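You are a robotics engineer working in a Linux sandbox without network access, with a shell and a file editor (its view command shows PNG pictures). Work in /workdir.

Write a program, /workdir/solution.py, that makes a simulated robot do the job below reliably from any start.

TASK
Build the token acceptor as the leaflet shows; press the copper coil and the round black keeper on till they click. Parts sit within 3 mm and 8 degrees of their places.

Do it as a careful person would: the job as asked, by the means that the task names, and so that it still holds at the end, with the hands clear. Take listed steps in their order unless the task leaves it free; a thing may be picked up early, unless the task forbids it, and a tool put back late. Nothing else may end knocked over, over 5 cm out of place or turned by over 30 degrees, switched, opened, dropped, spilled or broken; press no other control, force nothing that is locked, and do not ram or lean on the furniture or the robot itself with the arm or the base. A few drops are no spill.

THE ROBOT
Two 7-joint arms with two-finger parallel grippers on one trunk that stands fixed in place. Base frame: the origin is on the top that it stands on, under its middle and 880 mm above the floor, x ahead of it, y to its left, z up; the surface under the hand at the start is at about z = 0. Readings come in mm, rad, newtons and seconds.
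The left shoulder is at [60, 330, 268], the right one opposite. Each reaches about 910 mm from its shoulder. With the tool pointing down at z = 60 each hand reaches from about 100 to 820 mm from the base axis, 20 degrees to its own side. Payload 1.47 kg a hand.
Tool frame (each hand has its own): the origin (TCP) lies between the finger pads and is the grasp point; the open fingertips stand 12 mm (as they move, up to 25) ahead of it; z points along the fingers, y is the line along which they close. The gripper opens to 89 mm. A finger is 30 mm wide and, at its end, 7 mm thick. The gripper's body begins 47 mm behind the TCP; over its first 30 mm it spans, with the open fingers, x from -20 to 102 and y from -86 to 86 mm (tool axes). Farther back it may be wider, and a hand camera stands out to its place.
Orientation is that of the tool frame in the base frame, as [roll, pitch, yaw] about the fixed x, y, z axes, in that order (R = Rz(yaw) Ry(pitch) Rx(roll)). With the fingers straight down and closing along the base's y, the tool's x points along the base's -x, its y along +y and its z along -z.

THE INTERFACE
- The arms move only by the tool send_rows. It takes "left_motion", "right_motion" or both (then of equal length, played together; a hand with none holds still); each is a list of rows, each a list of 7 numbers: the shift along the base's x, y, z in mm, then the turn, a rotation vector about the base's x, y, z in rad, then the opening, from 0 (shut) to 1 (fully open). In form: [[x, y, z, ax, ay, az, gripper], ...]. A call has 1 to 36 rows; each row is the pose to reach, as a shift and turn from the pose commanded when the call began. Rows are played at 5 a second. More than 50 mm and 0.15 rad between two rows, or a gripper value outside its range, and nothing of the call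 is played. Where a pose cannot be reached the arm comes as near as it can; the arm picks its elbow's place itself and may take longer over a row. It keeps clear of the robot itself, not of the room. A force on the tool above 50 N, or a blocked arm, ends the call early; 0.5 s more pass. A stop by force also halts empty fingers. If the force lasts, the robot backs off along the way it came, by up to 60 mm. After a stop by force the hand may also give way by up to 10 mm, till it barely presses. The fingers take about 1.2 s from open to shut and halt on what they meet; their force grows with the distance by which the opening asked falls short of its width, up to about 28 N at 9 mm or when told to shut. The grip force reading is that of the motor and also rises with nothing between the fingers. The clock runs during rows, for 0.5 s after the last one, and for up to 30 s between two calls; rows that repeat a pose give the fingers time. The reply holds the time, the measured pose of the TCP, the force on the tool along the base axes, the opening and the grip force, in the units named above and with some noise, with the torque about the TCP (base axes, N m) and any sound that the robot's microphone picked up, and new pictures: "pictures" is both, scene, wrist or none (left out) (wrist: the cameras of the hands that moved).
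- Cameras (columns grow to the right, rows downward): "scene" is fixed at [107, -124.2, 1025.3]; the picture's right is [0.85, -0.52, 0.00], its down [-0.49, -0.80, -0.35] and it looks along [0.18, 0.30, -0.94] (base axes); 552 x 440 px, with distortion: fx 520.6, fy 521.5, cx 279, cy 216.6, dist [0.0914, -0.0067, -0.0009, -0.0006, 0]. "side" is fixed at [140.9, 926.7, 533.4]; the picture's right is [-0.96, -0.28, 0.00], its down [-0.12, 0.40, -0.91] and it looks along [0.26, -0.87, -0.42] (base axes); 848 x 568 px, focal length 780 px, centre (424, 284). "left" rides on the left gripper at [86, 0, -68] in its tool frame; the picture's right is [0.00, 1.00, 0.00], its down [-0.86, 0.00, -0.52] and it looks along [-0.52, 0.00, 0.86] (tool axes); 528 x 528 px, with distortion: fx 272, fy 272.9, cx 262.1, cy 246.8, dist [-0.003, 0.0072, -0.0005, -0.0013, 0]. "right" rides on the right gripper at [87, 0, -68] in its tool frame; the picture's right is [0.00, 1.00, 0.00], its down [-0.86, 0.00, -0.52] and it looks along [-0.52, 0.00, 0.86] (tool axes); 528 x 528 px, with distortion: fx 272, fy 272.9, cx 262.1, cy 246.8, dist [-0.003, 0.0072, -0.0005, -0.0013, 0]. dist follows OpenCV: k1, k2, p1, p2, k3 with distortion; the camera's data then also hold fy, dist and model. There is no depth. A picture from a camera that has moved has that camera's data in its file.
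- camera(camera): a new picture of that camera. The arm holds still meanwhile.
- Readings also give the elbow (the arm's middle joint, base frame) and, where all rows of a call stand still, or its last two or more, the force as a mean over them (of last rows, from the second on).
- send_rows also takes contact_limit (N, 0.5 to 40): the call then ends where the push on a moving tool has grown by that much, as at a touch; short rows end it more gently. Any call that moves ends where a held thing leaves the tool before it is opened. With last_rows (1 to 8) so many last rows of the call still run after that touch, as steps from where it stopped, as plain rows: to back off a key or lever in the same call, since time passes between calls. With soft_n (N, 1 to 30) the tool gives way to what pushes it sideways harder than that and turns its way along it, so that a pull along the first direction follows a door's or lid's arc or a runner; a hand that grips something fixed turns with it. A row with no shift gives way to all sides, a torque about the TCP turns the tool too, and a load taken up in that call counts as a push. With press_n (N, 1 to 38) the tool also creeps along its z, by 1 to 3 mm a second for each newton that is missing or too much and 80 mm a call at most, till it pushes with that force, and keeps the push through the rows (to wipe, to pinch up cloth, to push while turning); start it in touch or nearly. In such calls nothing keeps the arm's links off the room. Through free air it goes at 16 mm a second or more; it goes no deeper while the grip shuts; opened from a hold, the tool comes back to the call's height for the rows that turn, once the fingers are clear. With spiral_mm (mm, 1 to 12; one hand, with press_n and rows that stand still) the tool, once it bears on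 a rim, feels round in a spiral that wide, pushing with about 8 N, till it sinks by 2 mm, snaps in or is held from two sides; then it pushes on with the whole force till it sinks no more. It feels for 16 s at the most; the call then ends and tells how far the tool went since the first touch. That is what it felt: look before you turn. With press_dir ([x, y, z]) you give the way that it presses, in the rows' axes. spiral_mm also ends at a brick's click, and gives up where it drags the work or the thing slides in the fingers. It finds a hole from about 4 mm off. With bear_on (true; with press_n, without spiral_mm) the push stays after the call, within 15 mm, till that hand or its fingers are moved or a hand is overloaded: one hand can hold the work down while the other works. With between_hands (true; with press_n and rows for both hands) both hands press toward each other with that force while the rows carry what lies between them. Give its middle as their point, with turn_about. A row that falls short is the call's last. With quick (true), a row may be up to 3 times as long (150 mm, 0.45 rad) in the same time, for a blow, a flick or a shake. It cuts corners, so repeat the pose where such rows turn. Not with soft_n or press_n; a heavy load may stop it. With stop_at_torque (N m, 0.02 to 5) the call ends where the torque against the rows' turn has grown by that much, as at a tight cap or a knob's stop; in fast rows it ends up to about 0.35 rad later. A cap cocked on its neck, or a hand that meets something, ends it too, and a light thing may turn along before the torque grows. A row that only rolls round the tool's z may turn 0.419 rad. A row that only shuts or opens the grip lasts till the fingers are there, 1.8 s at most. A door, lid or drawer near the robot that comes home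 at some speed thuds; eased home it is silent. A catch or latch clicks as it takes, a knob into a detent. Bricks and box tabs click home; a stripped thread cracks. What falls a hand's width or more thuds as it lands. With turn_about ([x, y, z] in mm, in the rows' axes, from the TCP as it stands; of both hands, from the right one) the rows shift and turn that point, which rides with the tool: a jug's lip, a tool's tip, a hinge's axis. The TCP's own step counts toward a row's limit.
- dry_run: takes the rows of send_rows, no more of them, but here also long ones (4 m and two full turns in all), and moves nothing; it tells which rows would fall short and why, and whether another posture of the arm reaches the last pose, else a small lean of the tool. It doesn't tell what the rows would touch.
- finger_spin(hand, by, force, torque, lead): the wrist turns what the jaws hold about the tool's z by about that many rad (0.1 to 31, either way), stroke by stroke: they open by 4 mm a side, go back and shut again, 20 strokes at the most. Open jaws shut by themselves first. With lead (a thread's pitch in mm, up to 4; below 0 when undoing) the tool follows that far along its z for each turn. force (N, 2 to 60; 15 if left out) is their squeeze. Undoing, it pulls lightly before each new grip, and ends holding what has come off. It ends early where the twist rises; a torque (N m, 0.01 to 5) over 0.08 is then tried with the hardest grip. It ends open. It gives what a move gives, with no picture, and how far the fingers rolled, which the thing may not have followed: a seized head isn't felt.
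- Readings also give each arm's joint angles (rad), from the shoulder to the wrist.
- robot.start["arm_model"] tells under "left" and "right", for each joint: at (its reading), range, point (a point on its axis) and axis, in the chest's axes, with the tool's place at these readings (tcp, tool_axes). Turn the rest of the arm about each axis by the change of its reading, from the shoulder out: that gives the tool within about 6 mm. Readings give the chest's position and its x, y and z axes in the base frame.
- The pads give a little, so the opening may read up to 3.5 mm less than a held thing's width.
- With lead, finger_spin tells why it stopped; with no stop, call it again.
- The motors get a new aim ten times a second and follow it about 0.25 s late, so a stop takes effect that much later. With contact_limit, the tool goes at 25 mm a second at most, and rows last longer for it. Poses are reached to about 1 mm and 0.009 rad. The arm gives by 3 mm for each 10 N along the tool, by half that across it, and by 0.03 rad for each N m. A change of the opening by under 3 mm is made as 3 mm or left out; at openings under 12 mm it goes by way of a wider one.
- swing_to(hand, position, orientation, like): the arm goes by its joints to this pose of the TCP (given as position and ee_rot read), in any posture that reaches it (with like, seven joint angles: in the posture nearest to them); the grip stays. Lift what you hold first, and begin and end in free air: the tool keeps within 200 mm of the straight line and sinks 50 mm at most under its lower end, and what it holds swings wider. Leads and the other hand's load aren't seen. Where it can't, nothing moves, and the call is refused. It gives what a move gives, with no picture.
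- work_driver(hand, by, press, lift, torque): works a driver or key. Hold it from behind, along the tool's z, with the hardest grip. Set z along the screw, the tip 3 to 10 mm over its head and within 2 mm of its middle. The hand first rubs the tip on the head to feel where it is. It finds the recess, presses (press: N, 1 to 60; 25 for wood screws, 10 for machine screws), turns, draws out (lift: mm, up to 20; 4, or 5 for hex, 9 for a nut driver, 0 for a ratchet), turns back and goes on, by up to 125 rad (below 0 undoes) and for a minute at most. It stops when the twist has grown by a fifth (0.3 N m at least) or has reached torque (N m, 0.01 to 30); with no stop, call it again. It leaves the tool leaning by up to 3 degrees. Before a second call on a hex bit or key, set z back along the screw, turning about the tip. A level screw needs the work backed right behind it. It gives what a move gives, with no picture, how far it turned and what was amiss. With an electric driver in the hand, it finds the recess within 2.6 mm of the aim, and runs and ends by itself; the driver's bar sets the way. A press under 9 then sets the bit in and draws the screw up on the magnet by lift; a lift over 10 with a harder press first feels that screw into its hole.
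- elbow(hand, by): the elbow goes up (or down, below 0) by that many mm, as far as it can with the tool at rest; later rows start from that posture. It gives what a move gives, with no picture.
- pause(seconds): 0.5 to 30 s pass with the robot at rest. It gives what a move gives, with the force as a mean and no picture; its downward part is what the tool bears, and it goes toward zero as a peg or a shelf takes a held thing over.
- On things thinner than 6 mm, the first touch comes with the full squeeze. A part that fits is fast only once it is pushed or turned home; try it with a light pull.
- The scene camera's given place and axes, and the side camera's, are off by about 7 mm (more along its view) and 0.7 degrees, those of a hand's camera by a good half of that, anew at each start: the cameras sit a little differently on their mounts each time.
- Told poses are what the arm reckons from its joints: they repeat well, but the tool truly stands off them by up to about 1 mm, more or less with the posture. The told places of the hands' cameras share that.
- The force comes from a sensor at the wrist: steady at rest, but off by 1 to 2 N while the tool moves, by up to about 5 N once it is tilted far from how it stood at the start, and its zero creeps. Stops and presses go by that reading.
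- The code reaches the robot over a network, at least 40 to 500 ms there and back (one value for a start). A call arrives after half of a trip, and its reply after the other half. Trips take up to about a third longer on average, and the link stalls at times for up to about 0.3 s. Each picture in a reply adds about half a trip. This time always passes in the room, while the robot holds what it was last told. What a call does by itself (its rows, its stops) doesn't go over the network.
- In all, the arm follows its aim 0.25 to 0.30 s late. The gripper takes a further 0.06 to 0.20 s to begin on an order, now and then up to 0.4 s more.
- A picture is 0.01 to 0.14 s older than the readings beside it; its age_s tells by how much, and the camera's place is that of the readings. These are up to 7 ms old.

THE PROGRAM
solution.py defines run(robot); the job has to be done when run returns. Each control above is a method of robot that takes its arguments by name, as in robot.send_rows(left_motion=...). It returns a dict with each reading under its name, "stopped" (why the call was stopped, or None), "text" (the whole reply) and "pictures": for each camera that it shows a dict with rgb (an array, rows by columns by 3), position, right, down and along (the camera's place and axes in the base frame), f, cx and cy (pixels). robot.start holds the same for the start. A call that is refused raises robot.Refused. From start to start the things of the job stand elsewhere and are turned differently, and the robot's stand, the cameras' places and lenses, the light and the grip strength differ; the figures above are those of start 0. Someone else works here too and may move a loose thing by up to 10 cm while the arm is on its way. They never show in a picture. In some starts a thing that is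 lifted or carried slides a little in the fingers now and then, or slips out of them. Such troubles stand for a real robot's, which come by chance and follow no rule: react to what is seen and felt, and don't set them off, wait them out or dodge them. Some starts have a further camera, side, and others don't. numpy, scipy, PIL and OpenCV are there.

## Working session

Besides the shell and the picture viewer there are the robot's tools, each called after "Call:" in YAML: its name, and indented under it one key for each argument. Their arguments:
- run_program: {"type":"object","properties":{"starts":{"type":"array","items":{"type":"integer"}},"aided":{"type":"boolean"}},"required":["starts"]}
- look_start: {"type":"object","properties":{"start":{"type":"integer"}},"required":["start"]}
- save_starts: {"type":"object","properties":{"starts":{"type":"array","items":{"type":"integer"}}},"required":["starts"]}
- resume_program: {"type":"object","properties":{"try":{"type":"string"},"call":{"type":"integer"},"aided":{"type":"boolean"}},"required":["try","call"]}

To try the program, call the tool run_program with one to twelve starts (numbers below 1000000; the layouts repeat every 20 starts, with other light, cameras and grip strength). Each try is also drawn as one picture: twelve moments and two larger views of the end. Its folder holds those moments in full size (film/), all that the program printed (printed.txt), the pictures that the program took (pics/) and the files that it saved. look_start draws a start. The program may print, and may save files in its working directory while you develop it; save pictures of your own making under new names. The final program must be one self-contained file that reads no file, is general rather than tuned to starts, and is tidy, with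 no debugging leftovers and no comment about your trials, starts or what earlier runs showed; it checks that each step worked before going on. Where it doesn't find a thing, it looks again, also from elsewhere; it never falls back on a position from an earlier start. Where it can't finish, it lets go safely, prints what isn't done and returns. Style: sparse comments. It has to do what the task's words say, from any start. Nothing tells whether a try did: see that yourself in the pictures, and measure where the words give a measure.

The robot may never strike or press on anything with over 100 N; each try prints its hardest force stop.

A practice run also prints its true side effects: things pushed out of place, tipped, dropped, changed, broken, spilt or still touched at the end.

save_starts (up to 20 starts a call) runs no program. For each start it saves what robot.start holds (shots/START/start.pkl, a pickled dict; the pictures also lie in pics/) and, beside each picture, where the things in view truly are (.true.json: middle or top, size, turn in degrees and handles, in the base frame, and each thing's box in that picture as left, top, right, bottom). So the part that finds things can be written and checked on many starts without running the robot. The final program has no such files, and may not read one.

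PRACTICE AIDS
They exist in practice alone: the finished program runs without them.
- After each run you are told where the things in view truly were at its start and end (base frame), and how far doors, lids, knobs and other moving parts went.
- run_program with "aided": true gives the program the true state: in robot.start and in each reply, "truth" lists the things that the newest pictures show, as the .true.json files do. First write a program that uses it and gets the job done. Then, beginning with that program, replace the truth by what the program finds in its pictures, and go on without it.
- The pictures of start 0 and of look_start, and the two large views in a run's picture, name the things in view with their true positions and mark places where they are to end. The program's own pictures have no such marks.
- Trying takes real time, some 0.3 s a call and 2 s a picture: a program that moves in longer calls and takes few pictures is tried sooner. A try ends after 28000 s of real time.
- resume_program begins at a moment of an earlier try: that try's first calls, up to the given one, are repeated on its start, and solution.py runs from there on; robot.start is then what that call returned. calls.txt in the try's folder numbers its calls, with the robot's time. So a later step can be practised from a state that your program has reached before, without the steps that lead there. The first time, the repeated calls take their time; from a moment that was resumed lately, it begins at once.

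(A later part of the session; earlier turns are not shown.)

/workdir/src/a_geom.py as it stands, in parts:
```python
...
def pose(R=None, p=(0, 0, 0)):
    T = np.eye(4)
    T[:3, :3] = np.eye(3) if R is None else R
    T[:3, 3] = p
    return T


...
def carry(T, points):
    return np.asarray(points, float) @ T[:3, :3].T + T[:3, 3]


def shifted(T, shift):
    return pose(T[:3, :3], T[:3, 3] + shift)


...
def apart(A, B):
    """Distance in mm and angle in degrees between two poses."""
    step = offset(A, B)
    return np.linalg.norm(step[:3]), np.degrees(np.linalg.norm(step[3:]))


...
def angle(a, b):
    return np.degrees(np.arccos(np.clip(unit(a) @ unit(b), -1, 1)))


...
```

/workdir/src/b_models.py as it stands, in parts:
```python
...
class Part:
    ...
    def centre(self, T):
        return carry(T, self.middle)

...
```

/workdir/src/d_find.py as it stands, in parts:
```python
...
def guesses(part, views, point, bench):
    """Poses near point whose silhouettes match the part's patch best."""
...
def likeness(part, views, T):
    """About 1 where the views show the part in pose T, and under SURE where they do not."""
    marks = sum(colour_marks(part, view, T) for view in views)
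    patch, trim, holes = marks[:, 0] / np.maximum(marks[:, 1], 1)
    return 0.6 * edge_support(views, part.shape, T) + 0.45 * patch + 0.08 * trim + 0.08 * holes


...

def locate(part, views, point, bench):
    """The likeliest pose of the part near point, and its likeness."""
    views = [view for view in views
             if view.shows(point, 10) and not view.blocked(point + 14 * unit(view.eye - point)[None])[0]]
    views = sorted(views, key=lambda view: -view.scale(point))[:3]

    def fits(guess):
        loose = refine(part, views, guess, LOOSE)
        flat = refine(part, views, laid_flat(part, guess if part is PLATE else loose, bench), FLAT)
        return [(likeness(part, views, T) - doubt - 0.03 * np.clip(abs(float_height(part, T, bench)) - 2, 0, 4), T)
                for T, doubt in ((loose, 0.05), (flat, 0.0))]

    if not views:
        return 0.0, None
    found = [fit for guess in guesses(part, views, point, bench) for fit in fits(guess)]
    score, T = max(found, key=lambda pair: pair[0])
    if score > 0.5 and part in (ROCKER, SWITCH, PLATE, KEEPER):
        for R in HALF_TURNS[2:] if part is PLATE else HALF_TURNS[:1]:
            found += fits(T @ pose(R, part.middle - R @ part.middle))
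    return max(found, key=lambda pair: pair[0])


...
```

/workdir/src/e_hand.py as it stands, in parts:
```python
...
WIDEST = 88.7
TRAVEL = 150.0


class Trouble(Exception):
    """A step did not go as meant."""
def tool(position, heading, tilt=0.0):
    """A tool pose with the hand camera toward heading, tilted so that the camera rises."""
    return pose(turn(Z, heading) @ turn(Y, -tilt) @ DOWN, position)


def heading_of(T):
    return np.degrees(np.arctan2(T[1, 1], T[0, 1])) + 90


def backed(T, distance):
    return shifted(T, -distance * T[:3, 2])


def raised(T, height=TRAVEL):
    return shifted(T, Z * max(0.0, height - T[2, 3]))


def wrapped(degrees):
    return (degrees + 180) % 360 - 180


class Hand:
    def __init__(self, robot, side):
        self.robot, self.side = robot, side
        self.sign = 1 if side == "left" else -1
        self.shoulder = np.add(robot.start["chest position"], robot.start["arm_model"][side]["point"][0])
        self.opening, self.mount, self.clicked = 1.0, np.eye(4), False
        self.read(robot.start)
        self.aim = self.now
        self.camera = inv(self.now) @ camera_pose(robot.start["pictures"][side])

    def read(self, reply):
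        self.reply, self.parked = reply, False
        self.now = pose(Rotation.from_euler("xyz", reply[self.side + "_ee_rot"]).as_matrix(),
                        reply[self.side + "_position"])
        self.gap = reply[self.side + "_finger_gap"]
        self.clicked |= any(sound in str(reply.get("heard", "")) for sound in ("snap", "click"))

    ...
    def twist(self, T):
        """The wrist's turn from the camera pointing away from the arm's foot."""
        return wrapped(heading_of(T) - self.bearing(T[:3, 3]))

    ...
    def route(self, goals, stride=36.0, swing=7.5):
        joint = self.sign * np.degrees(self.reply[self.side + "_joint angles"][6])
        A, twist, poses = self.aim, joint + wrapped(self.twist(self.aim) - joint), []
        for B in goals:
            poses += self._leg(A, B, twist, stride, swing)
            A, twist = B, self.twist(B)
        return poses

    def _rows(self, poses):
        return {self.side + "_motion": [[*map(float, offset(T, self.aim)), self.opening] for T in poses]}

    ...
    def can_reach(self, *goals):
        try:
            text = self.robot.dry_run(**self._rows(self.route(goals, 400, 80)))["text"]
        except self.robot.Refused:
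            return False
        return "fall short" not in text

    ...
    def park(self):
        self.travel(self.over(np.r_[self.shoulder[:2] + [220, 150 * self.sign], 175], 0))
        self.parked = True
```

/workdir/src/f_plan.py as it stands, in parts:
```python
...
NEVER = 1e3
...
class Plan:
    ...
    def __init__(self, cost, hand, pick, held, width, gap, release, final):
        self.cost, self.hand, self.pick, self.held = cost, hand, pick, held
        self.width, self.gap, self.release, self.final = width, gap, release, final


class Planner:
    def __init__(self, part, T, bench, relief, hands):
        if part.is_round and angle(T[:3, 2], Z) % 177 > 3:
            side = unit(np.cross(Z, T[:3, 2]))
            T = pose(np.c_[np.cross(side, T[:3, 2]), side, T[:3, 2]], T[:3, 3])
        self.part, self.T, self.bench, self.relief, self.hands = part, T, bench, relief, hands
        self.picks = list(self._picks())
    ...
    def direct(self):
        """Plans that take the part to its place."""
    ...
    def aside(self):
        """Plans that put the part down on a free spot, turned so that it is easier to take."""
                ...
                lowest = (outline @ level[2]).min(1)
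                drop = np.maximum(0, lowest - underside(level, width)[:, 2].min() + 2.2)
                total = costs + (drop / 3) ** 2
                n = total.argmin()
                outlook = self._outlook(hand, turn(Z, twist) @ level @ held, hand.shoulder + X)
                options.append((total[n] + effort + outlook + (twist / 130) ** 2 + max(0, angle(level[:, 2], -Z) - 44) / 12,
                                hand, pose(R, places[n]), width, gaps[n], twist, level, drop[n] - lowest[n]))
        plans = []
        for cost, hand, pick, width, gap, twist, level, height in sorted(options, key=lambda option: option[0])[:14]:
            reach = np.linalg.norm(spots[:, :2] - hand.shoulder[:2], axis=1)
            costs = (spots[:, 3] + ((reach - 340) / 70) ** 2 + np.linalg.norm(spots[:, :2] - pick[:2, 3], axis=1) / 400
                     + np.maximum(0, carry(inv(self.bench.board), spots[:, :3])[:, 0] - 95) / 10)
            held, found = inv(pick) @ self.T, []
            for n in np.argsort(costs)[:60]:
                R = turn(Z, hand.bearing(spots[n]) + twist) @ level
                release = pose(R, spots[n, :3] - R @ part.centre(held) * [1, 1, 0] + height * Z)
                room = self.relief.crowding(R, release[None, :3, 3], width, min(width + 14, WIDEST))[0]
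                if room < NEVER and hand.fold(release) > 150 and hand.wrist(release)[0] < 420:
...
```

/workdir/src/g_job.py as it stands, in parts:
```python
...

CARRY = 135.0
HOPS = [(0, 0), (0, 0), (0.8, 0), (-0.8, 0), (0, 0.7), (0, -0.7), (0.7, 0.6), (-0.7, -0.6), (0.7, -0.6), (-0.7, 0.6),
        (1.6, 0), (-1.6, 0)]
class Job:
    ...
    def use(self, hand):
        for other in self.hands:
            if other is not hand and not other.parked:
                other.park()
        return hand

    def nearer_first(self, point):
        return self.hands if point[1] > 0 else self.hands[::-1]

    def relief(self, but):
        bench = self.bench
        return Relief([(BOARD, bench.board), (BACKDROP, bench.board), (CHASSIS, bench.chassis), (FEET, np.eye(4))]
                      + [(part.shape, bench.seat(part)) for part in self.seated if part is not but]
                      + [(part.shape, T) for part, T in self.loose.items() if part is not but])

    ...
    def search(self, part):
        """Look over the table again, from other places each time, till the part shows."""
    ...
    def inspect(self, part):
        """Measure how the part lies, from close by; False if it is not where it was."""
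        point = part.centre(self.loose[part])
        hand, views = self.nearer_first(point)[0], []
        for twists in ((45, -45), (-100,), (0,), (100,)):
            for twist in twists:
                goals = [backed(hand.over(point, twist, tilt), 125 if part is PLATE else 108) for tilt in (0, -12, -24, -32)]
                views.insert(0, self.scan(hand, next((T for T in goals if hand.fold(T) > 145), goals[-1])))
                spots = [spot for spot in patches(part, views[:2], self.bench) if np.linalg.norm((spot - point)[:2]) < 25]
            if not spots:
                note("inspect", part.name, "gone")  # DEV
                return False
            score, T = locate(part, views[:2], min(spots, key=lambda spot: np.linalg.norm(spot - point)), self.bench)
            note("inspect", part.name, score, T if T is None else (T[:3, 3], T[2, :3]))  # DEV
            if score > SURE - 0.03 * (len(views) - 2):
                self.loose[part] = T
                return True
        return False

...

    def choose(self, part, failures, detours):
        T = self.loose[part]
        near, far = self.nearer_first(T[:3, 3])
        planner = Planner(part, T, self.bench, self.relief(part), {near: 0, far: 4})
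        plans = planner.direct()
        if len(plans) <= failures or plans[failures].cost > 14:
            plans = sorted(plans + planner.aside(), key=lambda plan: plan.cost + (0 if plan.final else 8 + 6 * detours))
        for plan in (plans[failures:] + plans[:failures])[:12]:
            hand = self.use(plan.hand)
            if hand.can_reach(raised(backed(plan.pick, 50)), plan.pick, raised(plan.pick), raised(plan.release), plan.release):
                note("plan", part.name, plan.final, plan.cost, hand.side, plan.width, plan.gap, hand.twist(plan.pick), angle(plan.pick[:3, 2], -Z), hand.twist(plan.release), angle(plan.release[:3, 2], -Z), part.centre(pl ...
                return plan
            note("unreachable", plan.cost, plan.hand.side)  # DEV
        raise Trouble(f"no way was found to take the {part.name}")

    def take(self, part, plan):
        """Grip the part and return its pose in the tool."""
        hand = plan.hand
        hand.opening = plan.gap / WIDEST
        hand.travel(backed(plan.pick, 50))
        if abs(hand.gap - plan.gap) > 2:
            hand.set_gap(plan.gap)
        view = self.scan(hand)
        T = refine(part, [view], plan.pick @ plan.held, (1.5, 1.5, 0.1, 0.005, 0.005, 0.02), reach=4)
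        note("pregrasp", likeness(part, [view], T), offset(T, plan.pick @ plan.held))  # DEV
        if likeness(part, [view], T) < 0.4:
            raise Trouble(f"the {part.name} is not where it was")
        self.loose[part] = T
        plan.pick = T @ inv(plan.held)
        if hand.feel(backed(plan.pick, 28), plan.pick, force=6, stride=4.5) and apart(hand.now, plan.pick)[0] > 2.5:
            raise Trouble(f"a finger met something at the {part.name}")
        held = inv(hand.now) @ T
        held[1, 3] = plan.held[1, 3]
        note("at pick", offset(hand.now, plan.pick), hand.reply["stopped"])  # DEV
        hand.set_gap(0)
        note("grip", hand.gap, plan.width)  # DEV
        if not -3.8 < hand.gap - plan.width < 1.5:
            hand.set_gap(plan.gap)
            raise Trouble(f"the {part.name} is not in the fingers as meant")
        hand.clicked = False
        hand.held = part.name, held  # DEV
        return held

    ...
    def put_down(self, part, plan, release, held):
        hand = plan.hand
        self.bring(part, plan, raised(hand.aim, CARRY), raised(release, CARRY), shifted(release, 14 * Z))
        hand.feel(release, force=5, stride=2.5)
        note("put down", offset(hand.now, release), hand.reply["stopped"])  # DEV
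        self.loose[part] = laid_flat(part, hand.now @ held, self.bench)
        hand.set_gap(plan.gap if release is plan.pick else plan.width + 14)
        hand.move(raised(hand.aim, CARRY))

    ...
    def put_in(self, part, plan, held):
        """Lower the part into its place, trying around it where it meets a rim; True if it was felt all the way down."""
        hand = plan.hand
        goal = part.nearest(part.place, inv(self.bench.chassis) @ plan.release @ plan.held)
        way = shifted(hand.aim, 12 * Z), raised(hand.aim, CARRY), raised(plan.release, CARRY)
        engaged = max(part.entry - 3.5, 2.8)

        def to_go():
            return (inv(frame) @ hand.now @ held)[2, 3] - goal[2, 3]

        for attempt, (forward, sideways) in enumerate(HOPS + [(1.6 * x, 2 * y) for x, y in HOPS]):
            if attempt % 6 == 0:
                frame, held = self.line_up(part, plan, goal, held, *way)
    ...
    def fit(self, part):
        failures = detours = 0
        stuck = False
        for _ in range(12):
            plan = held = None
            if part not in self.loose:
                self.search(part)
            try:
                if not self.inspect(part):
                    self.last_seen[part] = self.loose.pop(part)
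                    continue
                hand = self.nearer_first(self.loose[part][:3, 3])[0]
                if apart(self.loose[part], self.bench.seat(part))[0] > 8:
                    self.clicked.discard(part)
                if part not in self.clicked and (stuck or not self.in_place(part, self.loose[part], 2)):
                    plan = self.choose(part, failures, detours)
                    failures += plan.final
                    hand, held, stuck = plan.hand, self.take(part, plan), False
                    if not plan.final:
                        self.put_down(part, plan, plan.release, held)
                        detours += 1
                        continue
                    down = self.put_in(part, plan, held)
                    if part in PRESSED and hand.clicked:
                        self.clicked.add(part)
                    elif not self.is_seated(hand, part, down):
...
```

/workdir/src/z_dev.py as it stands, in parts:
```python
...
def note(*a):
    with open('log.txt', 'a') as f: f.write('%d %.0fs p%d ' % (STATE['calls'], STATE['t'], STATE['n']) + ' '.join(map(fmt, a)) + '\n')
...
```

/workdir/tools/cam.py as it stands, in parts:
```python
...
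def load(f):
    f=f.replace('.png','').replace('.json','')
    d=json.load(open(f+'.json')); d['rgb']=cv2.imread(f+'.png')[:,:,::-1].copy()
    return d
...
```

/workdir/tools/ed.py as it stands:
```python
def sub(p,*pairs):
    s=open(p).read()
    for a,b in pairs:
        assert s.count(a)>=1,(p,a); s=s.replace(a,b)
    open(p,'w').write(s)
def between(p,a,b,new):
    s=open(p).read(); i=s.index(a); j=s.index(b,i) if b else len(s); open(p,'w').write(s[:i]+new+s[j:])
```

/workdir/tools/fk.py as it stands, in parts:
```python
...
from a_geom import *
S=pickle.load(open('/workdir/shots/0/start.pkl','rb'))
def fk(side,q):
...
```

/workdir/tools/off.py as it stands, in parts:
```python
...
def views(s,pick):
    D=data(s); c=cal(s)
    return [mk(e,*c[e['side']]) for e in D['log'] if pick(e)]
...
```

```bash
cd /workdir; cat tools/t.py tools/u6.py tools/off.py tools/odd.py tools/u7.py tools/u8.py tools/dev.py tools/build.py
```

```text
import re, sys
# t.py RUN first last: short form of the replies
t=open(f'/workdir/runs/{sys.argv[1]}/texts.txt').read(); a,b=map(int,sys.argv[2:4]); side=sys.argv[4]
for blk in t.split('--- ')[1:]:
    n=int(blk.split()[0])
    if a<=n<=b and 'camera' not in blk.split('\n')[0]:
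        L=blk.splitlines()
        keep=[l for l in L[1:] if re.match(rf'({side}_position|{side}_ee_rot|{side}_ft_force|{side}_ft_torque|{side}_finger_gap|{side}_grip_force|stopped|heard|row)',l)]
        print(L[0][:40],'|',' '.join(l.replace(side+'_','').replace('position','p').replace('ee_rot','r').replace('ft_force','F').replace('ft_torque','M').replace('finger_','').replace('_force','') for l in keep)[:230])
from off import *
import glob,re,g_job,z_dev,d_find
d_find.note=g_job.note=lambda *a:None
by={p.name:p for p in PARTS}
def job_of(e):
    j=g_job.Job.__new__(g_job.Job); j.bench=Bench(e['board']); j.bench.chassis=e['chassis']; j.seated=[by[n] for n in e['seated']]; j.loose={}
    return j
def view_of(e,margin=0): return View(e['pic'],e['mount'],[(gripper(round(max(e['gap']-margin,0))),e['tool'])])
def events(pattern,runs):
    for d in sorted(sum((glob.glob(f'/workdir/runs/{r}*') for r in runs),[])):
        for l in open(d+'/log.txt'):
            m=re.match(r'\d+ \d+s p(\d+) '+pattern,l)
            if m: yield d.split('/')[-1],int(m.group(1)),m,pickle.load(open(f'{d}/views/{int(m.group(1)):03d}.pkl','rb'))
if __name__=='__main__':
    rng=np.random.default_rng(0); res={}
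    for run,n,m,e in events(r'seated (\w+ \w+) ([\d.-]+)',['014','016']):
        part=by[m.group(2)]
        if part.name in e['seated'] or float(m.group(3))<0.3: continue
        j=job_of(e); v=j.furnished(view_of(e),part); j.follow_chassis(v); j.furnished(v,part).segment(j.bench)
        seat_=j.bench.seat(part)
        for kind in ('ok','up','side','turn','tilt','away'):
            for k in range(1 if kind=='ok' else 3):
                a=rng.uniform(0,6.28); d=np.array([np.cos(a),np.sin(a),0])
                if kind in('turn',) and part.is_round: continue
                x={'ok':np.zeros(6),'up':np.r_[d*1.2+Z*-rng.uniform(4,10),0,0,0],'side':np.r_[d*rng.uniform(3,6),0,0,0],'turn':np.r_[d*2,0,0,rng.choice([-1,1])*0.2],
                   'tilt':np.r_[-3*Z,d*0.25],'away':np.r_[d*25,0,0,0]}[kind]
                S=nudged(seat_,x)
                T=refine(part,[v],S,(2,2,0.05,0.05,0.05,0.1),reach=4); dd,deg=apart(part.nearest(T,S),S)
                res.setdefault((part.name,kind),[]).append(likeness(part,[v],T)*(1 if dd<1.5 and deg<5.5 else -1))
    for k,v in res.items():
        v=np.array(v); print(k,len(v),'min %.2f'%v.min() if k[1]=='ok' else np.sort(v)[::-1][:4])
import sys,pickle,time,os; sys.path.insert(0,'/workdir/src'); sys.path.insert(0,'/workdir/tools')
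from d_find import *
from cam import save
np.set_printoptions(precision=2,suppress=True,linewidth=170)
def data(s): return pickle.load(open(f'/workdir/data/{s}.pkl','rb'))
def mk(e,mount=np.eye(4),frame=None):
    v=View(e['pic'],mount,[(gripper(e['gap']),e['tool'])]+([(CHASSIS,frame)] if frame is not None else []))
    v.e=e
    return v.segment(Bench(frame)) if frame is not None else v
def draw(v,items,box_=None,scale=3,base=None):
    x0,y0,x1,y1=box_ or (0,0,528,330)
    M=np.array([[scale,0,-x0*scale],[0,scale,-y0*scale]],float)
    im=cv2.warpAffine((v.rgb if base is None else base).astype(np.uint8),M,(int((x1-x0)*scale),int((y1-y0)*scale)),flags=cv2.INTER_CUBIC)
    for shape,T in items:
        C=inv(v.T)@T; eye=inv(C)[:3,3]; P=shape.outline(eye)[0]; P=P[~shape.hides(P,eye)]
        for u in (v.pixels(carry(C,P))-[x0,y0])*scale:
            if abs(u).max()<5000: cv2.circle(im,(int(round(u[0])),int(round(u[1]))),1 if scale>2.5 else 0,(255,0,255),-1)
    return im
def sheet(ims,n,f='/workdir/out/a.png'):
    ims=list(ims)
    while len(ims)%n: ims.append(ims[0]*0)
    save(f,np.vstack([np.hstack(ims[i:i+n]) for i in range(0,len(ims),n)]))
def cal(s): return pickle.load(open(f'/workdir/data/cal{s}.pkl','rb'))
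def views(s,pick):
    D=data(s); c=cal(s)
    return [mk(e,*c[e['side']]) for e in D['log'] if pick(e)]
def paint(v):
    m=v.maps; im=np.full(v.rgb.shape,128.0)
    k=m['black'][...,None]; im=128-110*k*np.ones(3)
    for c,col in (('copper',(200,110,20)),('yellow',(255,240,0)),('red',(255,0,0)),('blue',(0,60,255)),('teal',(0,230,230))):
        w=np.clip(m[c],0,1)[...,None]; im=im*(1-w)+w*np.array(col)
    im[~v.clear]*=[0.85,1,0.85]
    return im.astype(np.uint8)
import sys, re, glob
# prints the unusual lines of run logs
for d in sorted(sum((glob.glob(f'/workdir/runs/{a}*') for a in sys.argv[1:]),[])):
    try: L=open(d+'/log.txt').read().splitlines()
    except OSError: continue
    print('==',d.split('/')[-1])
    for l in L:
        w=l.split(' ',3)[3]; nums=[float(x) for x in re.findall(r'-?\d+\.\d*',w)]
        odd=(w.startswith(('TROUBLE','REFUSED','UNSEATED','search','unreachable','slid','wiggle','put down')) or 'gone' in w
            or w.startswith('down') and not w.startswith('down 0')
            or w.startswith('plan') and ('False' in w or nums[0]>11)
            or w.startswith('inspect') and nums[0]<0.72 or w.startswith('pregrasp') and (nums[0]<0.65 or max(map(abs,nums[1:]))>1.5)
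            or w.startswith('in hand') and (nums[0]<0.72 or max(map(abs,nums[1:]))>2)
            or w.startswith('frame') and (nums[0]<0.38 or max(map(abs,nums[1:]))>1.5)
            or w.startswith('seated') and nums[0]<0.6 or w.startswith('survey') and w!='survey ()'
            or w.startswith('calib') and nums[-1]<0.6 or w.startswith('press 38'))
        if odd: print(l[:190])
from u6 import *
rng=np.random.default_rng(int(sys.argv[1]) if len(sys.argv)>1 else 0); res={}
t0=time.time()
for run,n,m,e in events(r'in hand ([\d.-]+)',['014','015','016']):
    if run=='016_start9' and n>60: continue
    name,held=e['held']; part=by[name]; j=job_of(e); v=j.furnished(view_of(e,2)); at=e['tool']
    true=pose_in_hand(part,v,at,held)
    for k in range(4):
        s=rng.uniform(0,7); a=rng.uniform(-10,10)
        pivot=pose(p=part.centre(held)*[0,1,1])
        start=shifted(pivot@pose(turn(Y,a))@inv(pivot)@held,s*at[2,:3])
        T=pose_in_hand(part,v,at,start)
        bottom=[0,0,part.shape.corners[:,2].min()]
        if (at@true)[2,2]<0: bottom=[0,0,-bottom[2]]
        d=carry(at@T,bottom)-carry(at@true,bottom)
        res.setdefault(name,[]).append((np.hypot(*d[:2]),abs(d[2]),apart(part.nearest(T,true),true)[1]))
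for k,v in res.items():
    v=np.array(v); print('%-16s'%k,len(v),'med',np.median(v,0),'worst xy',np.sort(v[:,0])[::-1][:4],'z',np.sort(v[:,1])[::-1][:4],'deg',np.sort(v[:,2])[::-1][:4])
print(time.time()-t0)
from u6 import *
# scores of the plain fit and the best slid fit, unperturbed and perturbed
rng=np.random.default_rng(0); rows=[]
for run,n,m,e in events(r'in hand ([\d.-]+)',['014','015','016']):
    if run=='016_start9' and n>60: continue
    name,held0=e['held']; part=by[name]; j=job_of(e); view=j.furnished(view_of(e,2)); at=e['tool']
    def fitted(start, spread):
        T = refine(part, [view], at @ start, spread, at[:3, :3], 0)
        return edge_support([view], part.shape, T, 1.1, 0.5), inv(at) @ T
    true=fitted(held0,(0.15, 0.3, 1.0, 0.01, 0.012, 0.02))[1]
    bottom=np.array([0,0,part.shape.corners[:,2].min()])*np.sign((at@true)[2,2])
    def err(T):
        d=carry(at@T,bottom)-carry(at@true,bottom); return np.hypot(*d[:2]),abs(d[2]),apart(part.nearest(T,true),true)[1]
    for k in range(4):
        s=rng.uniform(0,7)*(k>0); a=rng.uniform(-10,10)*(k>0)
        pivot=pose(p=part.centre(held0)*[0,1,1])
        held=shifted(pivot@pose(turn(Y,a))@inv(pivot)@held0,s*at[2,:3])
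        f0=fitted(held,(0.15, 0.3, 1.0, 0.01, 0.012, 0.02)); F=[]
        pivot=pose(p=part.centre(held)*[0,1,1])
        for slide, degrees in itertools.product((-2.5, 0, 2.5, 5, 7.5, 10), (0, -7, 7, -15, 15, -25, 25)):
            start = shifted(pivot @ pose(turn(Y, degrees)) @ inv(pivot) @ held, -slide * at[2, :3])
            sc,T=fitted(start, (0.5, 0.3, 1.5, 0.01, 0.04, 0.02)); F.append((sc,apart(T,held)[1],slide,*err(T)))
        rows.append((name,k,s,a,f0[0],err(f0[1]),np.array(F)))
pickle.dump(rows,open('/tmp/u8.pkl','wb'))
import sys, shutil, os, glob, time
# usage: dev.py [state file]; freezes src into a snapshot and points solution.py at it
snap='/workdir/snaps/%d'%time.time(); os.makedirs(snap)
for f in glob.glob('/workdir/src/*.py'): shutil.copy(f,snap)
state=os.path.abspath(sys.argv[1]) if len(sys.argv)>1 and sys.argv[1]!='-' else None
tweak=sys.argv[2] if len(sys.argv)>2 else '{}'
open('/workdir/solution.py','w').write(f'''import os, sys
os.environ["OMP_NUM_THREADS"]=os.environ["OPENBLAS_NUM_THREADS"]="1"
sys.path.insert(0, "{snap}")
import g_job, z_dev
def run(robot):
    robot = z_dev.Spy(robot); z_dev.TWEAK.update({tweak})
    if {state!r}:
        job = z_dev.resumed(g_job.Job, g_job.PARTS, robot, {state!r})
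        g_job.Job = lambda robot: job
    g_job.run(robot)
''')
import re, sys
out=[]
for m in ("a_geom","b_models","c_view","d_find","e_hand","f_plan","g_job"):
    lines=[l for l in open(f'/workdir/src/{m}.py').read().splitlines() if not l.rstrip().endswith('# DEV') and not re.match(r'from [a-g]_\w+ import \*',l)]
    out.append('\n'.join(lines).strip('\n'))
head=open('/workdir/src/header.txt').read()
text=head+'\n\n\n'.join(out)+'\n'
text=text.replace("except (Trouble, self.robot.Refused) as trouble:\n                self.recover","except (Trouble, self.robot.Refused):\n                self.recover")
path=sys.argv[1] if len(sys.argv)>1 else '/workdir/solution.py'
open(path,'w').write(text); compile(text,path,'exec'); print(path,len(text.splitlines()),'lines')
```

```bash
cd /workdir; python - <<'E'
t=open('runs/017_start1/texts.txt').read()
for blk in t.split('--- ')[1:]:
    n=int(blk.split()[0])
    if n in (161,167,168): print(blk[:1500])
E
grep -n "" runs/017_start1/log.txt | sed -n '45,60p' | cut -c1-220
```

```text
161 dry_run {}
every row is in reach

167 send_rows {}
t: 352.3
left_position: [280.9, 479.8, 175.0]
left_ee_rot: [3.14, -0.003, 0.599]
left_ft_force: [0.1, -0.2, -0.4]
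left_ft_torque: [0.03, 0.02, -0.01]
left_finger_gap: 0.0
left_grip_force: 23.2
left_joint angles: [-0.606, -0.684, 0.009, 2.786, 0.009, 1.037, -0.005]
left_elbow: [-58.8, 247.0, 528.1]
right_position: [341.3, -392.8, 135.1]
right_ee_rot: [-3.142, -0.231, -0.78]
right_ft_force: [0.1, -0.1, -0.2]
right_ft_torque: [0.0, 0.01, -0.01]
right_finger_gap: 16.1
right_grip_force: 27.6
right_joint angles: [-0.244, -0.675, 0.115, 2.964, -0.103, 0.665, 0.709]
right_elbow: [-76.9, -290.0, 528.8]
right joints allow a turn about the tool's z of: [3.316, -4.538]
chest position: [-0.1, 0.0, 267.8]
chest axes: [[1.0, 0.0, 0.0], [0.0, 1.0, 0.0], [0.0, 0.0, 1.0]]
hardest press of base, trunk or arm so far: 46 N
stops so far: 1

168 send_rows {}
t: 356.1
left_position: [280.8, 479.8, 175.0]
left_ee_rot: [3.14, -0.003, 0.599]
left_ft_force: [0.2, -0.3, -0.2]
left_ft_torque: [0.04, 0.03, -0.01]
left_finger_gap: 0.0
left_grip_force: 22.9
left_joint angles: [-0.606, -0.684, 0.009, 2.786, 0.009, 1.037, -0.005]
left_elbow: [-58.8, 247.0, 528.1]
right_position: [344.0, -393.2, 135.9]
right_ee_rot: [-3.137, -0.619, 0.068]
right_ft_force: [0.2, -0.3, 0.0]
right_ft_torque: [0.0, 0.01, 0.01]
right_finger_gap: 16.1
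right_grip_force: 27.7
right_joint angles: [0.314, -1.665, -1.393, 3.161, -1.56, 1.065, 0.3]
right_elbow: [-202.0, -470.1, 249.9]
right hand out of reach, approached as far as the arm can: row 11 (row 11: joint 4 at its end (1 is at the shoulder); short by 2.0 mm and 0.087 rad)
right joints allow a turn about the tool's z of: [2.618, -3.316]
chest position: [-0.1, 0.0, 267.8]
chest axes: [[1.0, 0.0, 0.0], [0.0, 1.0, 0.0], [0.0, 0.0, 1.0]]
hardest press of base, trunk or arm so far: 46 N
stops so far: 1

45:98 211s p29 down 0 [0.4 0.2 1.1][ 0.2  0.2 -0. ] True
46:101 215s p30 frame 0.66 [ 0.2  0.  -0.1][ 0.  -0.1  0. ]
47:101 215s p30 seated lockout coil 0.76 [-0.1  0.6  0. ][-0.2  0.5  0. ]
48:104 222s p30 touch [ 0.2 -0.6  0.5][-0.1  0.1 -0. ]
49:105 224s p30 press 16 [ 0.2 -1.  -0.8][-0.4 -0.  -0. ] (-1.80 2.80 17.60) True
50:106 225s p30 checkpoint
51:113 238s p32 inspect credit switch 1.02 ([ 348.96 -292.68    6.73] [ 0. -0.  1.])
52:114 238s p32 plan credit switch True 9.40 right 16 21.00 -18.87 0.04 -138.52 0.00 [-10.     0.    22.49]
53:116 244s p33 pregrasp -0.13 [-0.1  0.3  0. ][-0.   0.  -0.1]
54:116 244s p33 TROUBLE the credit switch is not where it was
55:124 258s p35 inspect credit switch gone
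56:131 265s p38 search credit switch right [ 304.01 -330.67    6.5 ]
57:136 279s p40 inspect credit switch 1.02 ([ 304.37 -330.68    6.87] [ 0. -0.  1.])
58:139 284s p40 plan credit switch True 6.09 left 16 31.00 54.82 0.06 -22.52 0.00 [-10.     0.    21.49]
59:140 286s p40 TROUBLE the left arm did not get there (stopped (left hand): the arm was blocked; the commanded pose is now the measured one)
60:146 297s p42 inspect credit switch 0.82 ([ 304.46 -330.69    6.72] [-0. -0. -1.])
```

```bash
cd /workdir; cat runs/017_start5/log.txt | sed -n '18,50p' | cut -c1-200; python - <<'E'
t=open('runs/017_start5/texts.txt').read()
k=0
for blk in t.split('--- ')[1:]:
    if 'dry_run' in blk.split('\n')[0] and 'fall short' in blk:
        k+=1
        if k in (1,5): print(blk[:900])
E
```

```text
54 141s p18 pregrasp 0.98 [-0.4 -0.2 -0. ][ 0.  -0.  -0.1]
55 146s p18 at pick [-0.5 -0.4 -0.4][-0.1 -0.1  0.1] None
56 147s p18 grip 14.70 15
59 154s p19 in hand 0.79 [-0.  -0.  -0.2][-0.2 -0.2 -0. ]
59 154s p19 frame 0.73 [-0.9  0.8 -0.1][ 0.1 -0.  -0.2]
63 164s p19 down 0 [ 0.  -0.2 -0. ][-0.4  0.  -0.2] True
66 167s p20 frame 0.72 [ 0.2  0.  -0.1][ 0.1 -0.   0. ]
66 167s p20 seated weighing rocker 0.95 [ 0.2 -0.4  0. ][ 0.3 -0.5  0.4]
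66 167s p20 checkpoint
73 183s p22 inspect token rail 0.98 ([ 156.76 -256.69   15.93] [0.31 0.03 0.95])
76 192s p22 unreachable 8.44 left
77 192s p22 unreachable 8.49 left
78 192s p22 unreachable 8.62 left
79 192s p22 unreachable 8.64 left
80 192s p22 unreachable 8.67 left
81 192s p22 unreachable 8.79 left
82 192s p22 unreachable 8.82 left
83 192s p22 unreachable 8.97 left
84 192s p22 unreachable 9.10 left
85 192s p22 unreachable 9.10 left
86 192s p22 unreachable 9.18 left
87 192s p22 unreachable 9.28 left
87 192s p22 TROUBLE no way was found to take the token rail
92 206s p24 inspect token rail 0.99 ([ 157.07 -256.45   16.34] [0.31 0.03 0.95])
95 215s p24 unreachable 8.44 left
96 215s p24 unreachable 8.49 left
97 215s p24 unreachable 8.62 left
98 215s p24 unreachable 8.65 left
99 215s p24 unreachable 8.67 left
100 215s p24 unreachable 8.83 left
101 215s p24 unreachable 8.98 left
102 215s p24 unreachable 8.99 left
103 215s p24 unreachable 9.11 left
76 dry_run {}
left hand would fall short: row 4, 5, 6, 7, 8, 9 (row 4: the arm would meet the other arm; short by 59.0 mm and 0.052 rad; another posture of the arm reaches the last pose)

80 dry_run {}
left hand would fall short: row 4, 5, 6, 7, 8, 9 (row 4: the arm would meet the other arm; short by 59.0 mm and 0.052 rad; another posture of the arm reaches the last pose)
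```

```bash
cd /workdir; python - <<'E'
import glob,re
for d in sorted(glob.glob('runs/01[2-7]*')):
    last=None
    try: L=open(d+'/log.txt').read().splitlines()
    except OSError: continue
    for l in L:
        m=re.search(r'inspect (\w+ \w+) [\d.]+ \(\[\s*([\d.-]+)\s+([\d.-]+)',l)
        if m: last=m.group(1),float(m.group(2)),float(m.group(3))
        m=re.search(r'plan (\w+ \w+) (\w+) ([\d.]+) (\w+)',l)
        if m and last and (last[2]>0)!=(m.group(4)=='left'): print(d,last,m.groups()[1:])
E
cat tools/u5.py; python - <<'E'
t=open('/workdir/runs/017_start1/texts.txt').read()
for blk in t.split('--- ')[1:]:
    n=int(blk.split()[0])
    if n in (140,): print(blk[:1500])
E
```

```text
runs/016_start0 ('slug magnet', 101.12, -27.03) ('True', '10.97', 'left')
runs/017_start1 ('credit switch', 304.37, -330.68) ('True', '6.09', 'left')
runs/017_start4 ('credit switch', 217.57, -219.78) ('True', '6.14', 'left')
from off import *
from f_plan import *
class Fake:
    pass
class Fake:
    def __init__(s,st): s.start=dict(st,pictures=pickle.load(open("shots/0/start.pkl","rb"))["pictures"])
for s in map(int,sys.argv[1:]):
    D=data(s); F=cal(s)['left'][1]; P=pickle.load(open(f'data/poses{s}.pkl','rb'))
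    L,R=Hand(Fake(D['start']),'left'),Hand(Fake(D['start']),'right')
    for i,part in enumerate(PARTS):
        T=P[part.name]
        for step in range(4):
            t=time.time()
            things=[(BOARD,F),(CHASSIS,F),(BACKDROP,F),(FEET,np.eye(4))]+[(p.shape,F@p.place) for p in PARTS[:i]]+[(p.shape,P[p.name]) for p in PARTS[i+1:]]
            hands={L:0,R:4} if T[1,3]>0 else {R:0,L:4}
            pl=Planner(part,T,Bench(F),Relief(things),hands); plans=pl.direct()
            if not plans or plans[0].cost>14: plans=sorted(plans+pl.aside(),key=lambda p:p.cost+(0 if p.final else 8))
            if not plans: print(s,part.name,'NO PLAN',T[:3,3]); break
            p=plans[0]; h=p.hand; G=inv(p.held); tip=carry(G,[0,0,fingertip(p.width)])
            print(s,'%-7s'%part.name.split()[1],'F' if p.final else 'ASIDE','%.1f'%p.cost,h.side[0]+('!' if hands[h] else ''),'w%d g%d'%(p.width,p.gap),'tip',tip.round(1),'pick tw%d lean%d fold%d'%(h.twist(p.pick),angle(p.pick[:3,2],-Z),h.fold(p.pick)),'rel tw%d lean%d'%(h.twist(p.release),angle(p.release[:3,2],-Z)),'' if p.final else (p.release[:3,3].round(),'off%d'%off_upright(part,(p.release@p.held)[:3,:3]),'drop%.1f'%float_height(part,p.release@p.held,Bench(F))),'%.1fs'%(time.time()-t),flush=True)
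            if p.final: break
            T=laid_flat(part,p.release@p.held,Bench(F))
140 swing_to {'hand': 'left', 'position': [313.9853052516255, -333.11450083701874, 150.0], 'orientation': [3.141531540710403, -0.0010959452590744156, -0.24807976355920158], 'like': [1.4276625672202252, 0.6, -0.2699265262581275, 1.81, 0.0, 0.9, 0.9568027611549815]}
t: 285.9
left_position: [456.1, 270.3, 200.5]
left_ee_rot: [3.091, 0.232, 0.41]
left_ft_force: [0.1, 0.0, 1.3]
left_ft_torque: [0.06, 0.0, -0.01]
left_finger_gap: 0.0
left_grip_force: 23.2
left_joint angles: [0.295, -0.061, -0.223, 2.168, 0.148, 1.22, 0.426]
left_elbow: [95.1, 331.0, 564.1]
right_position: [279.3, -480.4, 174.7]
right_ee_rot: [3.138, 0.002, -0.599]
right_ft_force: [0.0, -0.1, -0.1]
right_ft_torque: [0.02, 0.01, 0.0]
right_finger_gap: 21.3
right_grip_force: 0.1
right_joint angles: [-0.611, -0.682, 0.012, 2.786, 0.007, 1.042, -0.007]
right_elbow: [-58.0, -247.0, 528.0]
the left forearm leant on something, up to 99 N
chest position: [0.0, -0.1, 267.8]
chest axes: [[1.0, -0.0004, 0.0], [0.0004, 1.0, -0.0001], [0.0, 0.0001, 1.0]]
hardest press of base, trunk or arm so far: 46 N
stops so far: 1
stopped (left hand): the arm was blocked; the commanded pose is now the measured one
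```

```bash
cd /workdir; cat > tools/arc.py <<'E'
import sys,glob,re,pickle,ast; sys.path.insert(0,'/workdir/src')
from a_geom import *
np.set_printoptions(precision=0,suppress=True,linewidth=170)
st=pickle.load(open('/workdir/shots/0/start.pkl','rb'))
def fk(side,q):
    m=st['arm_model'][side]; T=np.eye(4); pts=[]
    for k in range(7):
        p=np.array(m['point'][k]); pts.append(carry(T,p))
        R=Rotation.from_rotvec(np.array(m['axis'][k])*(q[k]-m['at'][k])).as_matrix()
        T=T@pose(R,p-R@p)
    pts.append(carry(T,m['tcp']))
    return np.array(pts)+st['chest position']
def margin(P):
    # distance of the links from the shelf (x>370,z>515)
    d=[]
    for a,b in zip(P[3:7],P[4:8]):
        L=a+np.linspace(0,1,20)[:,None]*(b-a)
        d.append(np.hypot(np.maximum(370-L[:,0],0),np.maximum(515-L[:,2],0)).min())
    return min(d)
if __name__=='__main__':
    print(fk('left',[0.295, -0.061, -0.223, 2.168, 0.148, 1.22, 0.426]),margin(fk('left',[0.295, -0.061, -0.223, 2.168, 0.148, 1.22, 0.426])))
    rows=[]
    for d in sorted(sum((glob.glob(f'/workdir/runs/{a}*') for a in sys.argv[1:]),[])):
        try: t=open(d+'/texts.txt').read()
        except OSError: continue
        last={}
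        for blk in t.split('--- ')[1:]:
            q={s:ast.literal_eval(m.group(1)) for s in ('left','right') for m in [re.search(s+r'_joint angles: (.*)',blk)] if m}
            head=blk.split('\n')[0]
            if 'leant' in blk or 'blocked' in blk: print(d[-12:],head[:60],[l for l in blk.splitlines() if 'leant' in l or 'blocked' in l])
            for side in q:
                if side in last and np.abs(np.subtract(last[side],q[side])).max()>0.02:
                    a,b=np.array(last[side]),np.array(q[side])
                    Ps=[fk(side,a+s*(b-a)) for s in (np.linspace(0,1,15) if 'swing_to' in head else [1])]
                    ms=[margin(P) for P in Ps]; k=int(np.argmin(ms))
                    rows.append((ms[k],d.split('/')[-1],head.split()[:2],side,Ps[0][-1],Ps[k][-1],Ps[-1][-1]))
            last.update(q)
    rows.sort(key=lambda r:r[0])
    for r in rows[:25]: print('%.0f'%r[0],*r[1:])
E
python tools/arc.py 014 015 016 017
```

```text
[[ 60. 330. 268.]
 [ 60. 330. 268.]
 [ 43. 335. 561.]
 [ 95. 331. 564.]
 [428. 306. 455.]
 [428. 306. 455.]
 [484. 291. 346.]
 [456. 270. 201.]] 39.01245807805831
/014_start14 200 send_rows {'contact_limit': 6} ['the right forearm leant on something, up to 131 N', 'stopped in row 13 (right hand): the arm was blocked (forearm on something outside); the commanded pose is now the measured one']
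/014_start14 201 send_rows {} ['the right forearm leant on something, up to 58 N', 'stopped in row 3 (right hand): the arm was blocked (forearm on something outside); the commanded pose is now the measured one']
/014_start14 210 send_rows {'contact_limit': 6} ['the right forearm leant on something, up to 145 N', 'stopped in row 13 (right hand): the arm was blocked (forearm on something outside); the commanded pose is now the measured one']
/014_start14 211 send_rows {} ['the right forearm leant on something, up to 59 N', 'stopped in row 3 (right hand): the arm was blocked (forearm on something outside); the commanded pose is now the measured one']
/014_start14 225 send_rows {} ['the right forearm leant on something, up to 46 N', 'stopped in row 10 (right hand): the arm was blocked (forearm on something outside); the commanded pose is now the measured one']
/014_start14 226 send_rows {} ['the right forearm leant on something, up to 10 N']
/014_start14 228 send_rows {} ['the right forearm leant on something, up to 53 N', 'stopped in row 10 (right hand): the arm was blocked (forearm on something outside); the commanded pose is now the measured one']
/014_start14 231 send_rows {} ['the right forearm leant on something, up to 51 N', 'stopped in row 10 (right hand): the arm was blocked (forearm on something outside); the commanded pose is now the measured one']
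/014_start14 234 send_rows {} ['the right forearm leant on something, up to 50 N', 'stopped in row 10 (right hand): the arm was blocked (forearm on something outside); the commanded pose is now the measured one']
/014_start14 237 send_rows {} ['the right forearm leant on something, up to 50 N', 'stopped in row 10 (right hand): the arm was blocked (forearm on something outside); the commanded pose is now the measured one']
/014_start14 240 send_rows {} ['the right forearm leant on something, up to 73 N', 'stopped in row 11 (right hand): the arm was blocked (forearm on something outside); the commanded pose is now the measured one']
/014_start14 243 send_rows {} ['the right forearm leant on something, up to 71 N', 'stopped in row 11 (right hand): the arm was blocked (forearm on something outside); the commanded pose is now the measured one']
/014_start14 246 send_rows {} ['the right forearm leant on something, up to 51 N', 'stopped in row 11 (right hand): the arm was blocked (forearm on something outside); the commanded pose is now the measured one']
s/017_start1 140 swing_to {'hand': 'left', 'position': [313.9853052516255 ['the left forearm leant on something, up to 99 N', 'stopped (left hand): the arm was blocked; the commanded pose is now the measured one']
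s/017_start1 141 swing_to {'hand': 'left', 'position': [279.9, 480.0, 175 ['the left forearm leant on something, up to 14 N']
39 017_start1 ['140', 'swing_to'] left [280. 480. 175.] [456. 270. 201.] [456. 270. 201.]
39 017_start1 ['141', 'swing_to'] left [456. 270. 201.] [456. 270. 201.] [281. 479. 175.]
47 014_start14 ['249', 'swing_to'] right [ 342. -177.  150.] [ 533. -342.  420.] [ 279. -480.  175.]
53 017_start4 ['146', 'swing_to'] left [280. 480. 175.] [458. 190. 206.] [ 227. -218.  150.]
76 016_start9 ['183', 'swing_to'] right [ 280. -480.  176.] [ 464. -193.  161.] [454. -27. 150.]
77 014_start11 ['179', 'swing_to'] left [ 261. -135.  151.] [431. 224. 191.] [280. 481. 175.]
77 016_start2 ['241', 'swing_to'] left [ 260. -136.  151.] [427. 214. 189.] [280. 480. 176.]
77 014_start14 ['176', 'swing_to'] left [ 259. -136.  151.] [427. 215. 189.] [280. 481. 175.]
77 015_start14 ['176', 'swing_to'] left [ 259. -136.  150.] [427. 214. 189.] [280. 481. 175.]
80 017_start8 ['204', 'swing_to'] left [ 260. -135.  150.] [423. 159. 181.] [280. 481. 175.]
80 017_start3 ['192', 'swing_to'] left [ 260. -135.  150.] [423. 159. 180.] [280. 481. 176.]
81 016_start2 ['173', 'swing_to'] left [ 283. -105.  150.] [425. 186. 186.] [280. 480. 175.]
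82 017_start8 ['138', 'swing_to'] left [ 281. -105.  150.] [421. 228. 186.] [280. 480. 176.]
82 017_start1 ['108', 'swing_to'] left [ 282. -105.  150.] [424. 184. 185.] [279. 480. 175.]
82 017_start4 ['114', 'swing_to'] left [ 282. -105.  150.] [423. 183. 184.] [280. 480. 175.]
83 014_start14 ['110', 'swing_to'] left [ 280. -104.  150.] [423. 183. 185.] [281. 480. 175.]
83 017_start3 ['116', 'swing_to'] left [ 282. -104.  150.] [423. 182. 184.] [280. 481. 175.]
83 017_start5 ['47', 'swing_to'] left [280. 480. 175.] [447. 185. 162.] [426.  24. 151.]
84 014_start11 ['113', 'swing_to'] left [ 280. -104.  150.] [421. 228. 185.] [280. 480. 174.]
84 017_start4 ['165', 'swing_to'] left [ 247. -118.  150.] [420. 229. 187.] [280. 480. 176.]
85 016_start0 ['4', 'swing_to'] right [285.  13. 205.] [ 387. -186.  203.] [ 279. -480.  174.]
86 016_start0 ['194', 'swing_to'] right [ 281. -480.  175.] [ 438. -217.  168.] [413. -17. 150.]
86 016_start7 ['4', 'swing_to'] right [285.  11. 205.] [ 385. -186.  203.] [ 280. -479.  175.]
88 016_start9 ['318', 'swing_to'] left [298. -36. 173.] [404. 218. 188.] [280. 480. 175.]
88 016_start9 ['314', 'swing_to'] left [281. 480. 176.] [403. 217. 188.] [299. -35. 172.]
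```

```bash
cd /workdir; cat tools/ed.py; python - <<'E'
import sys; sys.path.insert(0,'tools')
from ed import *
sub('src/e_hand.py',
 ('''[220, 150 * self.sign], 175], 0))''','''[220, 150 * self.sign], TRAVEL], 0))'''),
 ('''        try:
            text = self.robot.dry_run(**self._rows(self.route(goals, 400, 80)))["text"]
''','''        routes = [self.route(goals, stride, stride / 5) for stride in (100, 150, 250, 400)]
        try:
            text = self.robot.dry_run(**self._rows(next((poses for poses in routes if len(poses) <= 36), goals)))["text"]
'''),
 ('''def wrapped(degrees):''','''def across(A, B):
    """Corners of the way on which a part is carried from A to B; the tool turns upright and leans only at the ends."""
    A, B = raised(A, CARRY), raised(B, CARRY)
    upright = [tool(T[:3, 3], heading_of(T)) for T in (A, B) if angle(T[:3, 2], -Z) > 30]
    return [A, *upright, B]


def wrapped(degrees):'''),
 ('TRAVEL = 150.0\n','TRAVEL, CARRY = 150.0, 135.0\n'))
sub('src/f_plan.py',
 ('''        self.width, self.gap, self.release, self.final = width, gap, release, final
''','''        self.width, self.gap, self.release, self.final = width, gap, release, final

    def resemblance(self, other):
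        """From 0 for another hand or another spot to 1 for the same pick."""
        distance, degrees = apart(self.pick, other.pick)
        if self.hand is not other.hand or distance > 45:
            return 0.0
        return 0.15 + 0.25 * (degrees < 15) + 0.6 * (degrees < 15 and distance < 6 and self.final == other.final)
'''),
 ('''        for cost, hand, pick, width, gap, twist, level, height in sorted(options, key=lambda option: option[0])[:14]:
''','''        for cost, hand, pick, width, gap, twist, level, height in sorted(options, key=lambda option: option[0])[:20]:
'''))
between('src/g_job.py','    def choose(self','    def take(self','''    def choose(self, part, tried, detours):
        """The cheapest plan within the arm's reach; plans like those tried before cost more."""
        def cost(plan):
            return plan.cost + (0 if plan.final else 8 + 6 * detours) + 7 * sum(map(plan.resemblance, tried))

        T = self.loose[part]
        near, far = self.nearer_first(T[:3, 3])
        planner = Planner(part, T, self.bench, self.relief(part), {near: 0, far: 4} if abs(T[1, 3]) < 140 else {near: 0})
        plans, only_direct = planner.direct(), True
        for _ in range(30):
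            if only_direct and min(map(cost, plans), default=NEVER) > 14:
                plans, only_direct = plans + planner.aside(), False
            if not plans:
                break
            plan = min(plans, key=cost)
            plans.remove(plan)
            tried.append(plan)
            hand = self.use(plan.hand)
            if hand.can_reach(raised(backed(plan.pick, 50)), plan.pick, *across(plan.pick, plan.release), plan.release):
                note("plan", part.name, plan.final, plan.cost, hand.side, plan.width, plan.gap, hand.twist(plan.pick), angle(plan.pick[:3, 2], -Z), hand.twist(plan.release), angle(plan.release[:3, 2], -Z), part.centre(plan.held))  # DEV
                return plan
            note("unreachable", plan.cost, plan.hand.side)  # DEV
        raise Trouble(f"no way was found to take the {part.name}")

''')
sub('src/g_job.py',
 ('CARRY = 135.0\n',''),
 ('raised(hand.aim, CARRY), raised(release, CARRY), shifted(release, 14 * Z))','*across(hand.aim, release), shifted(release, 14 * Z))'),
 ('way = shifted(hand.aim, 12 * Z), raised(hand.aim, CARRY), raised(plan.release, CARRY)','way = shifted(hand.aim, 12 * Z), *across(hand.aim, plan.release)'),
 ('''        failures = detours = 0
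        stuck = False
''','''        tried, detours, stuck = [], 0, False
'''),
 ('''self.choose(part, failures, detours)
                    failures += plan.final
''','''self.choose(part, tried, detours)
'''))
sub('src/d_find.py',
 ('''def locate(part, views, point, bench):
    """The likeliest pose of the part near point, and its likeness."""''','''def locate(part, views, point, bench, hints=()):
    """The likeness and the pose of the part that fits best near point; hints are poses to try as well."""'''),
 ('for guess in guesses(part, views, point, bench) for fit','for guess in [*guesses(part, views, point, bench), *hints] for fit'),
 ('HALF_TURNS[2:] if part is PLATE else HALF_TURNS[:1]:','HALF_TURNS[2:] if part is PLATE else HALF_TURNS[:1] if part is KEEPER else HALF_TURNS:'))
sub('src/g_job.py',
 ('''            score, T = locate(part, views[:2], min(spots, key=lambda spot: np.linalg.norm(spot - point)), self.bench)
''','''            spot = min(spots, key=lambda spot: np.linalg.norm(spot - point))
            score, T = locate(part, views[:2], spot, self.bench, [self.loose[part]])
'''))
E
grep -n "def across" -A6 src/e_hand.py; grep -n "def choose" -A5 src/g_job.py
```

```text
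def sub(p,*pairs):
    s=open(p).read()
    for a,b in pairs:
        assert s.count(a)>=1,(p,a); s=s.replace(a,b)
    open(p,'w').write(s)
def between(p,a,b,new):
    s=open(p).read(); i=s.index(a); j=s.index(b,i) if b else len(s); open(p,'w').write(s[:i]+new+s[j:])
32:def across(A, B):
33-    """Corners of the way on which a part is carried from A to B; the tool turns upright and leans only at the ends."""
34-    A, B = raised(A, CARRY), raised(B, CARRY)
35-    upright = [tool(T[:3, 3], heading_of(T)) for T in (A, B) if angle(T[:3, 2], -Z) > 30]
36-    return [A, *upright, B]
37-
38-
143:    def choose(self, part, tried, detours):
144-        """The cheapest plan within the arm's reach; plans like those tried before cost more."""
145-        def cost(plan):
146-            return plan.cost + (0 if plan.final else 8 + 6 * detours) + 7 * sum(map(plan.resemblance, tried))
147-
148-        T = self.loose[part]
```

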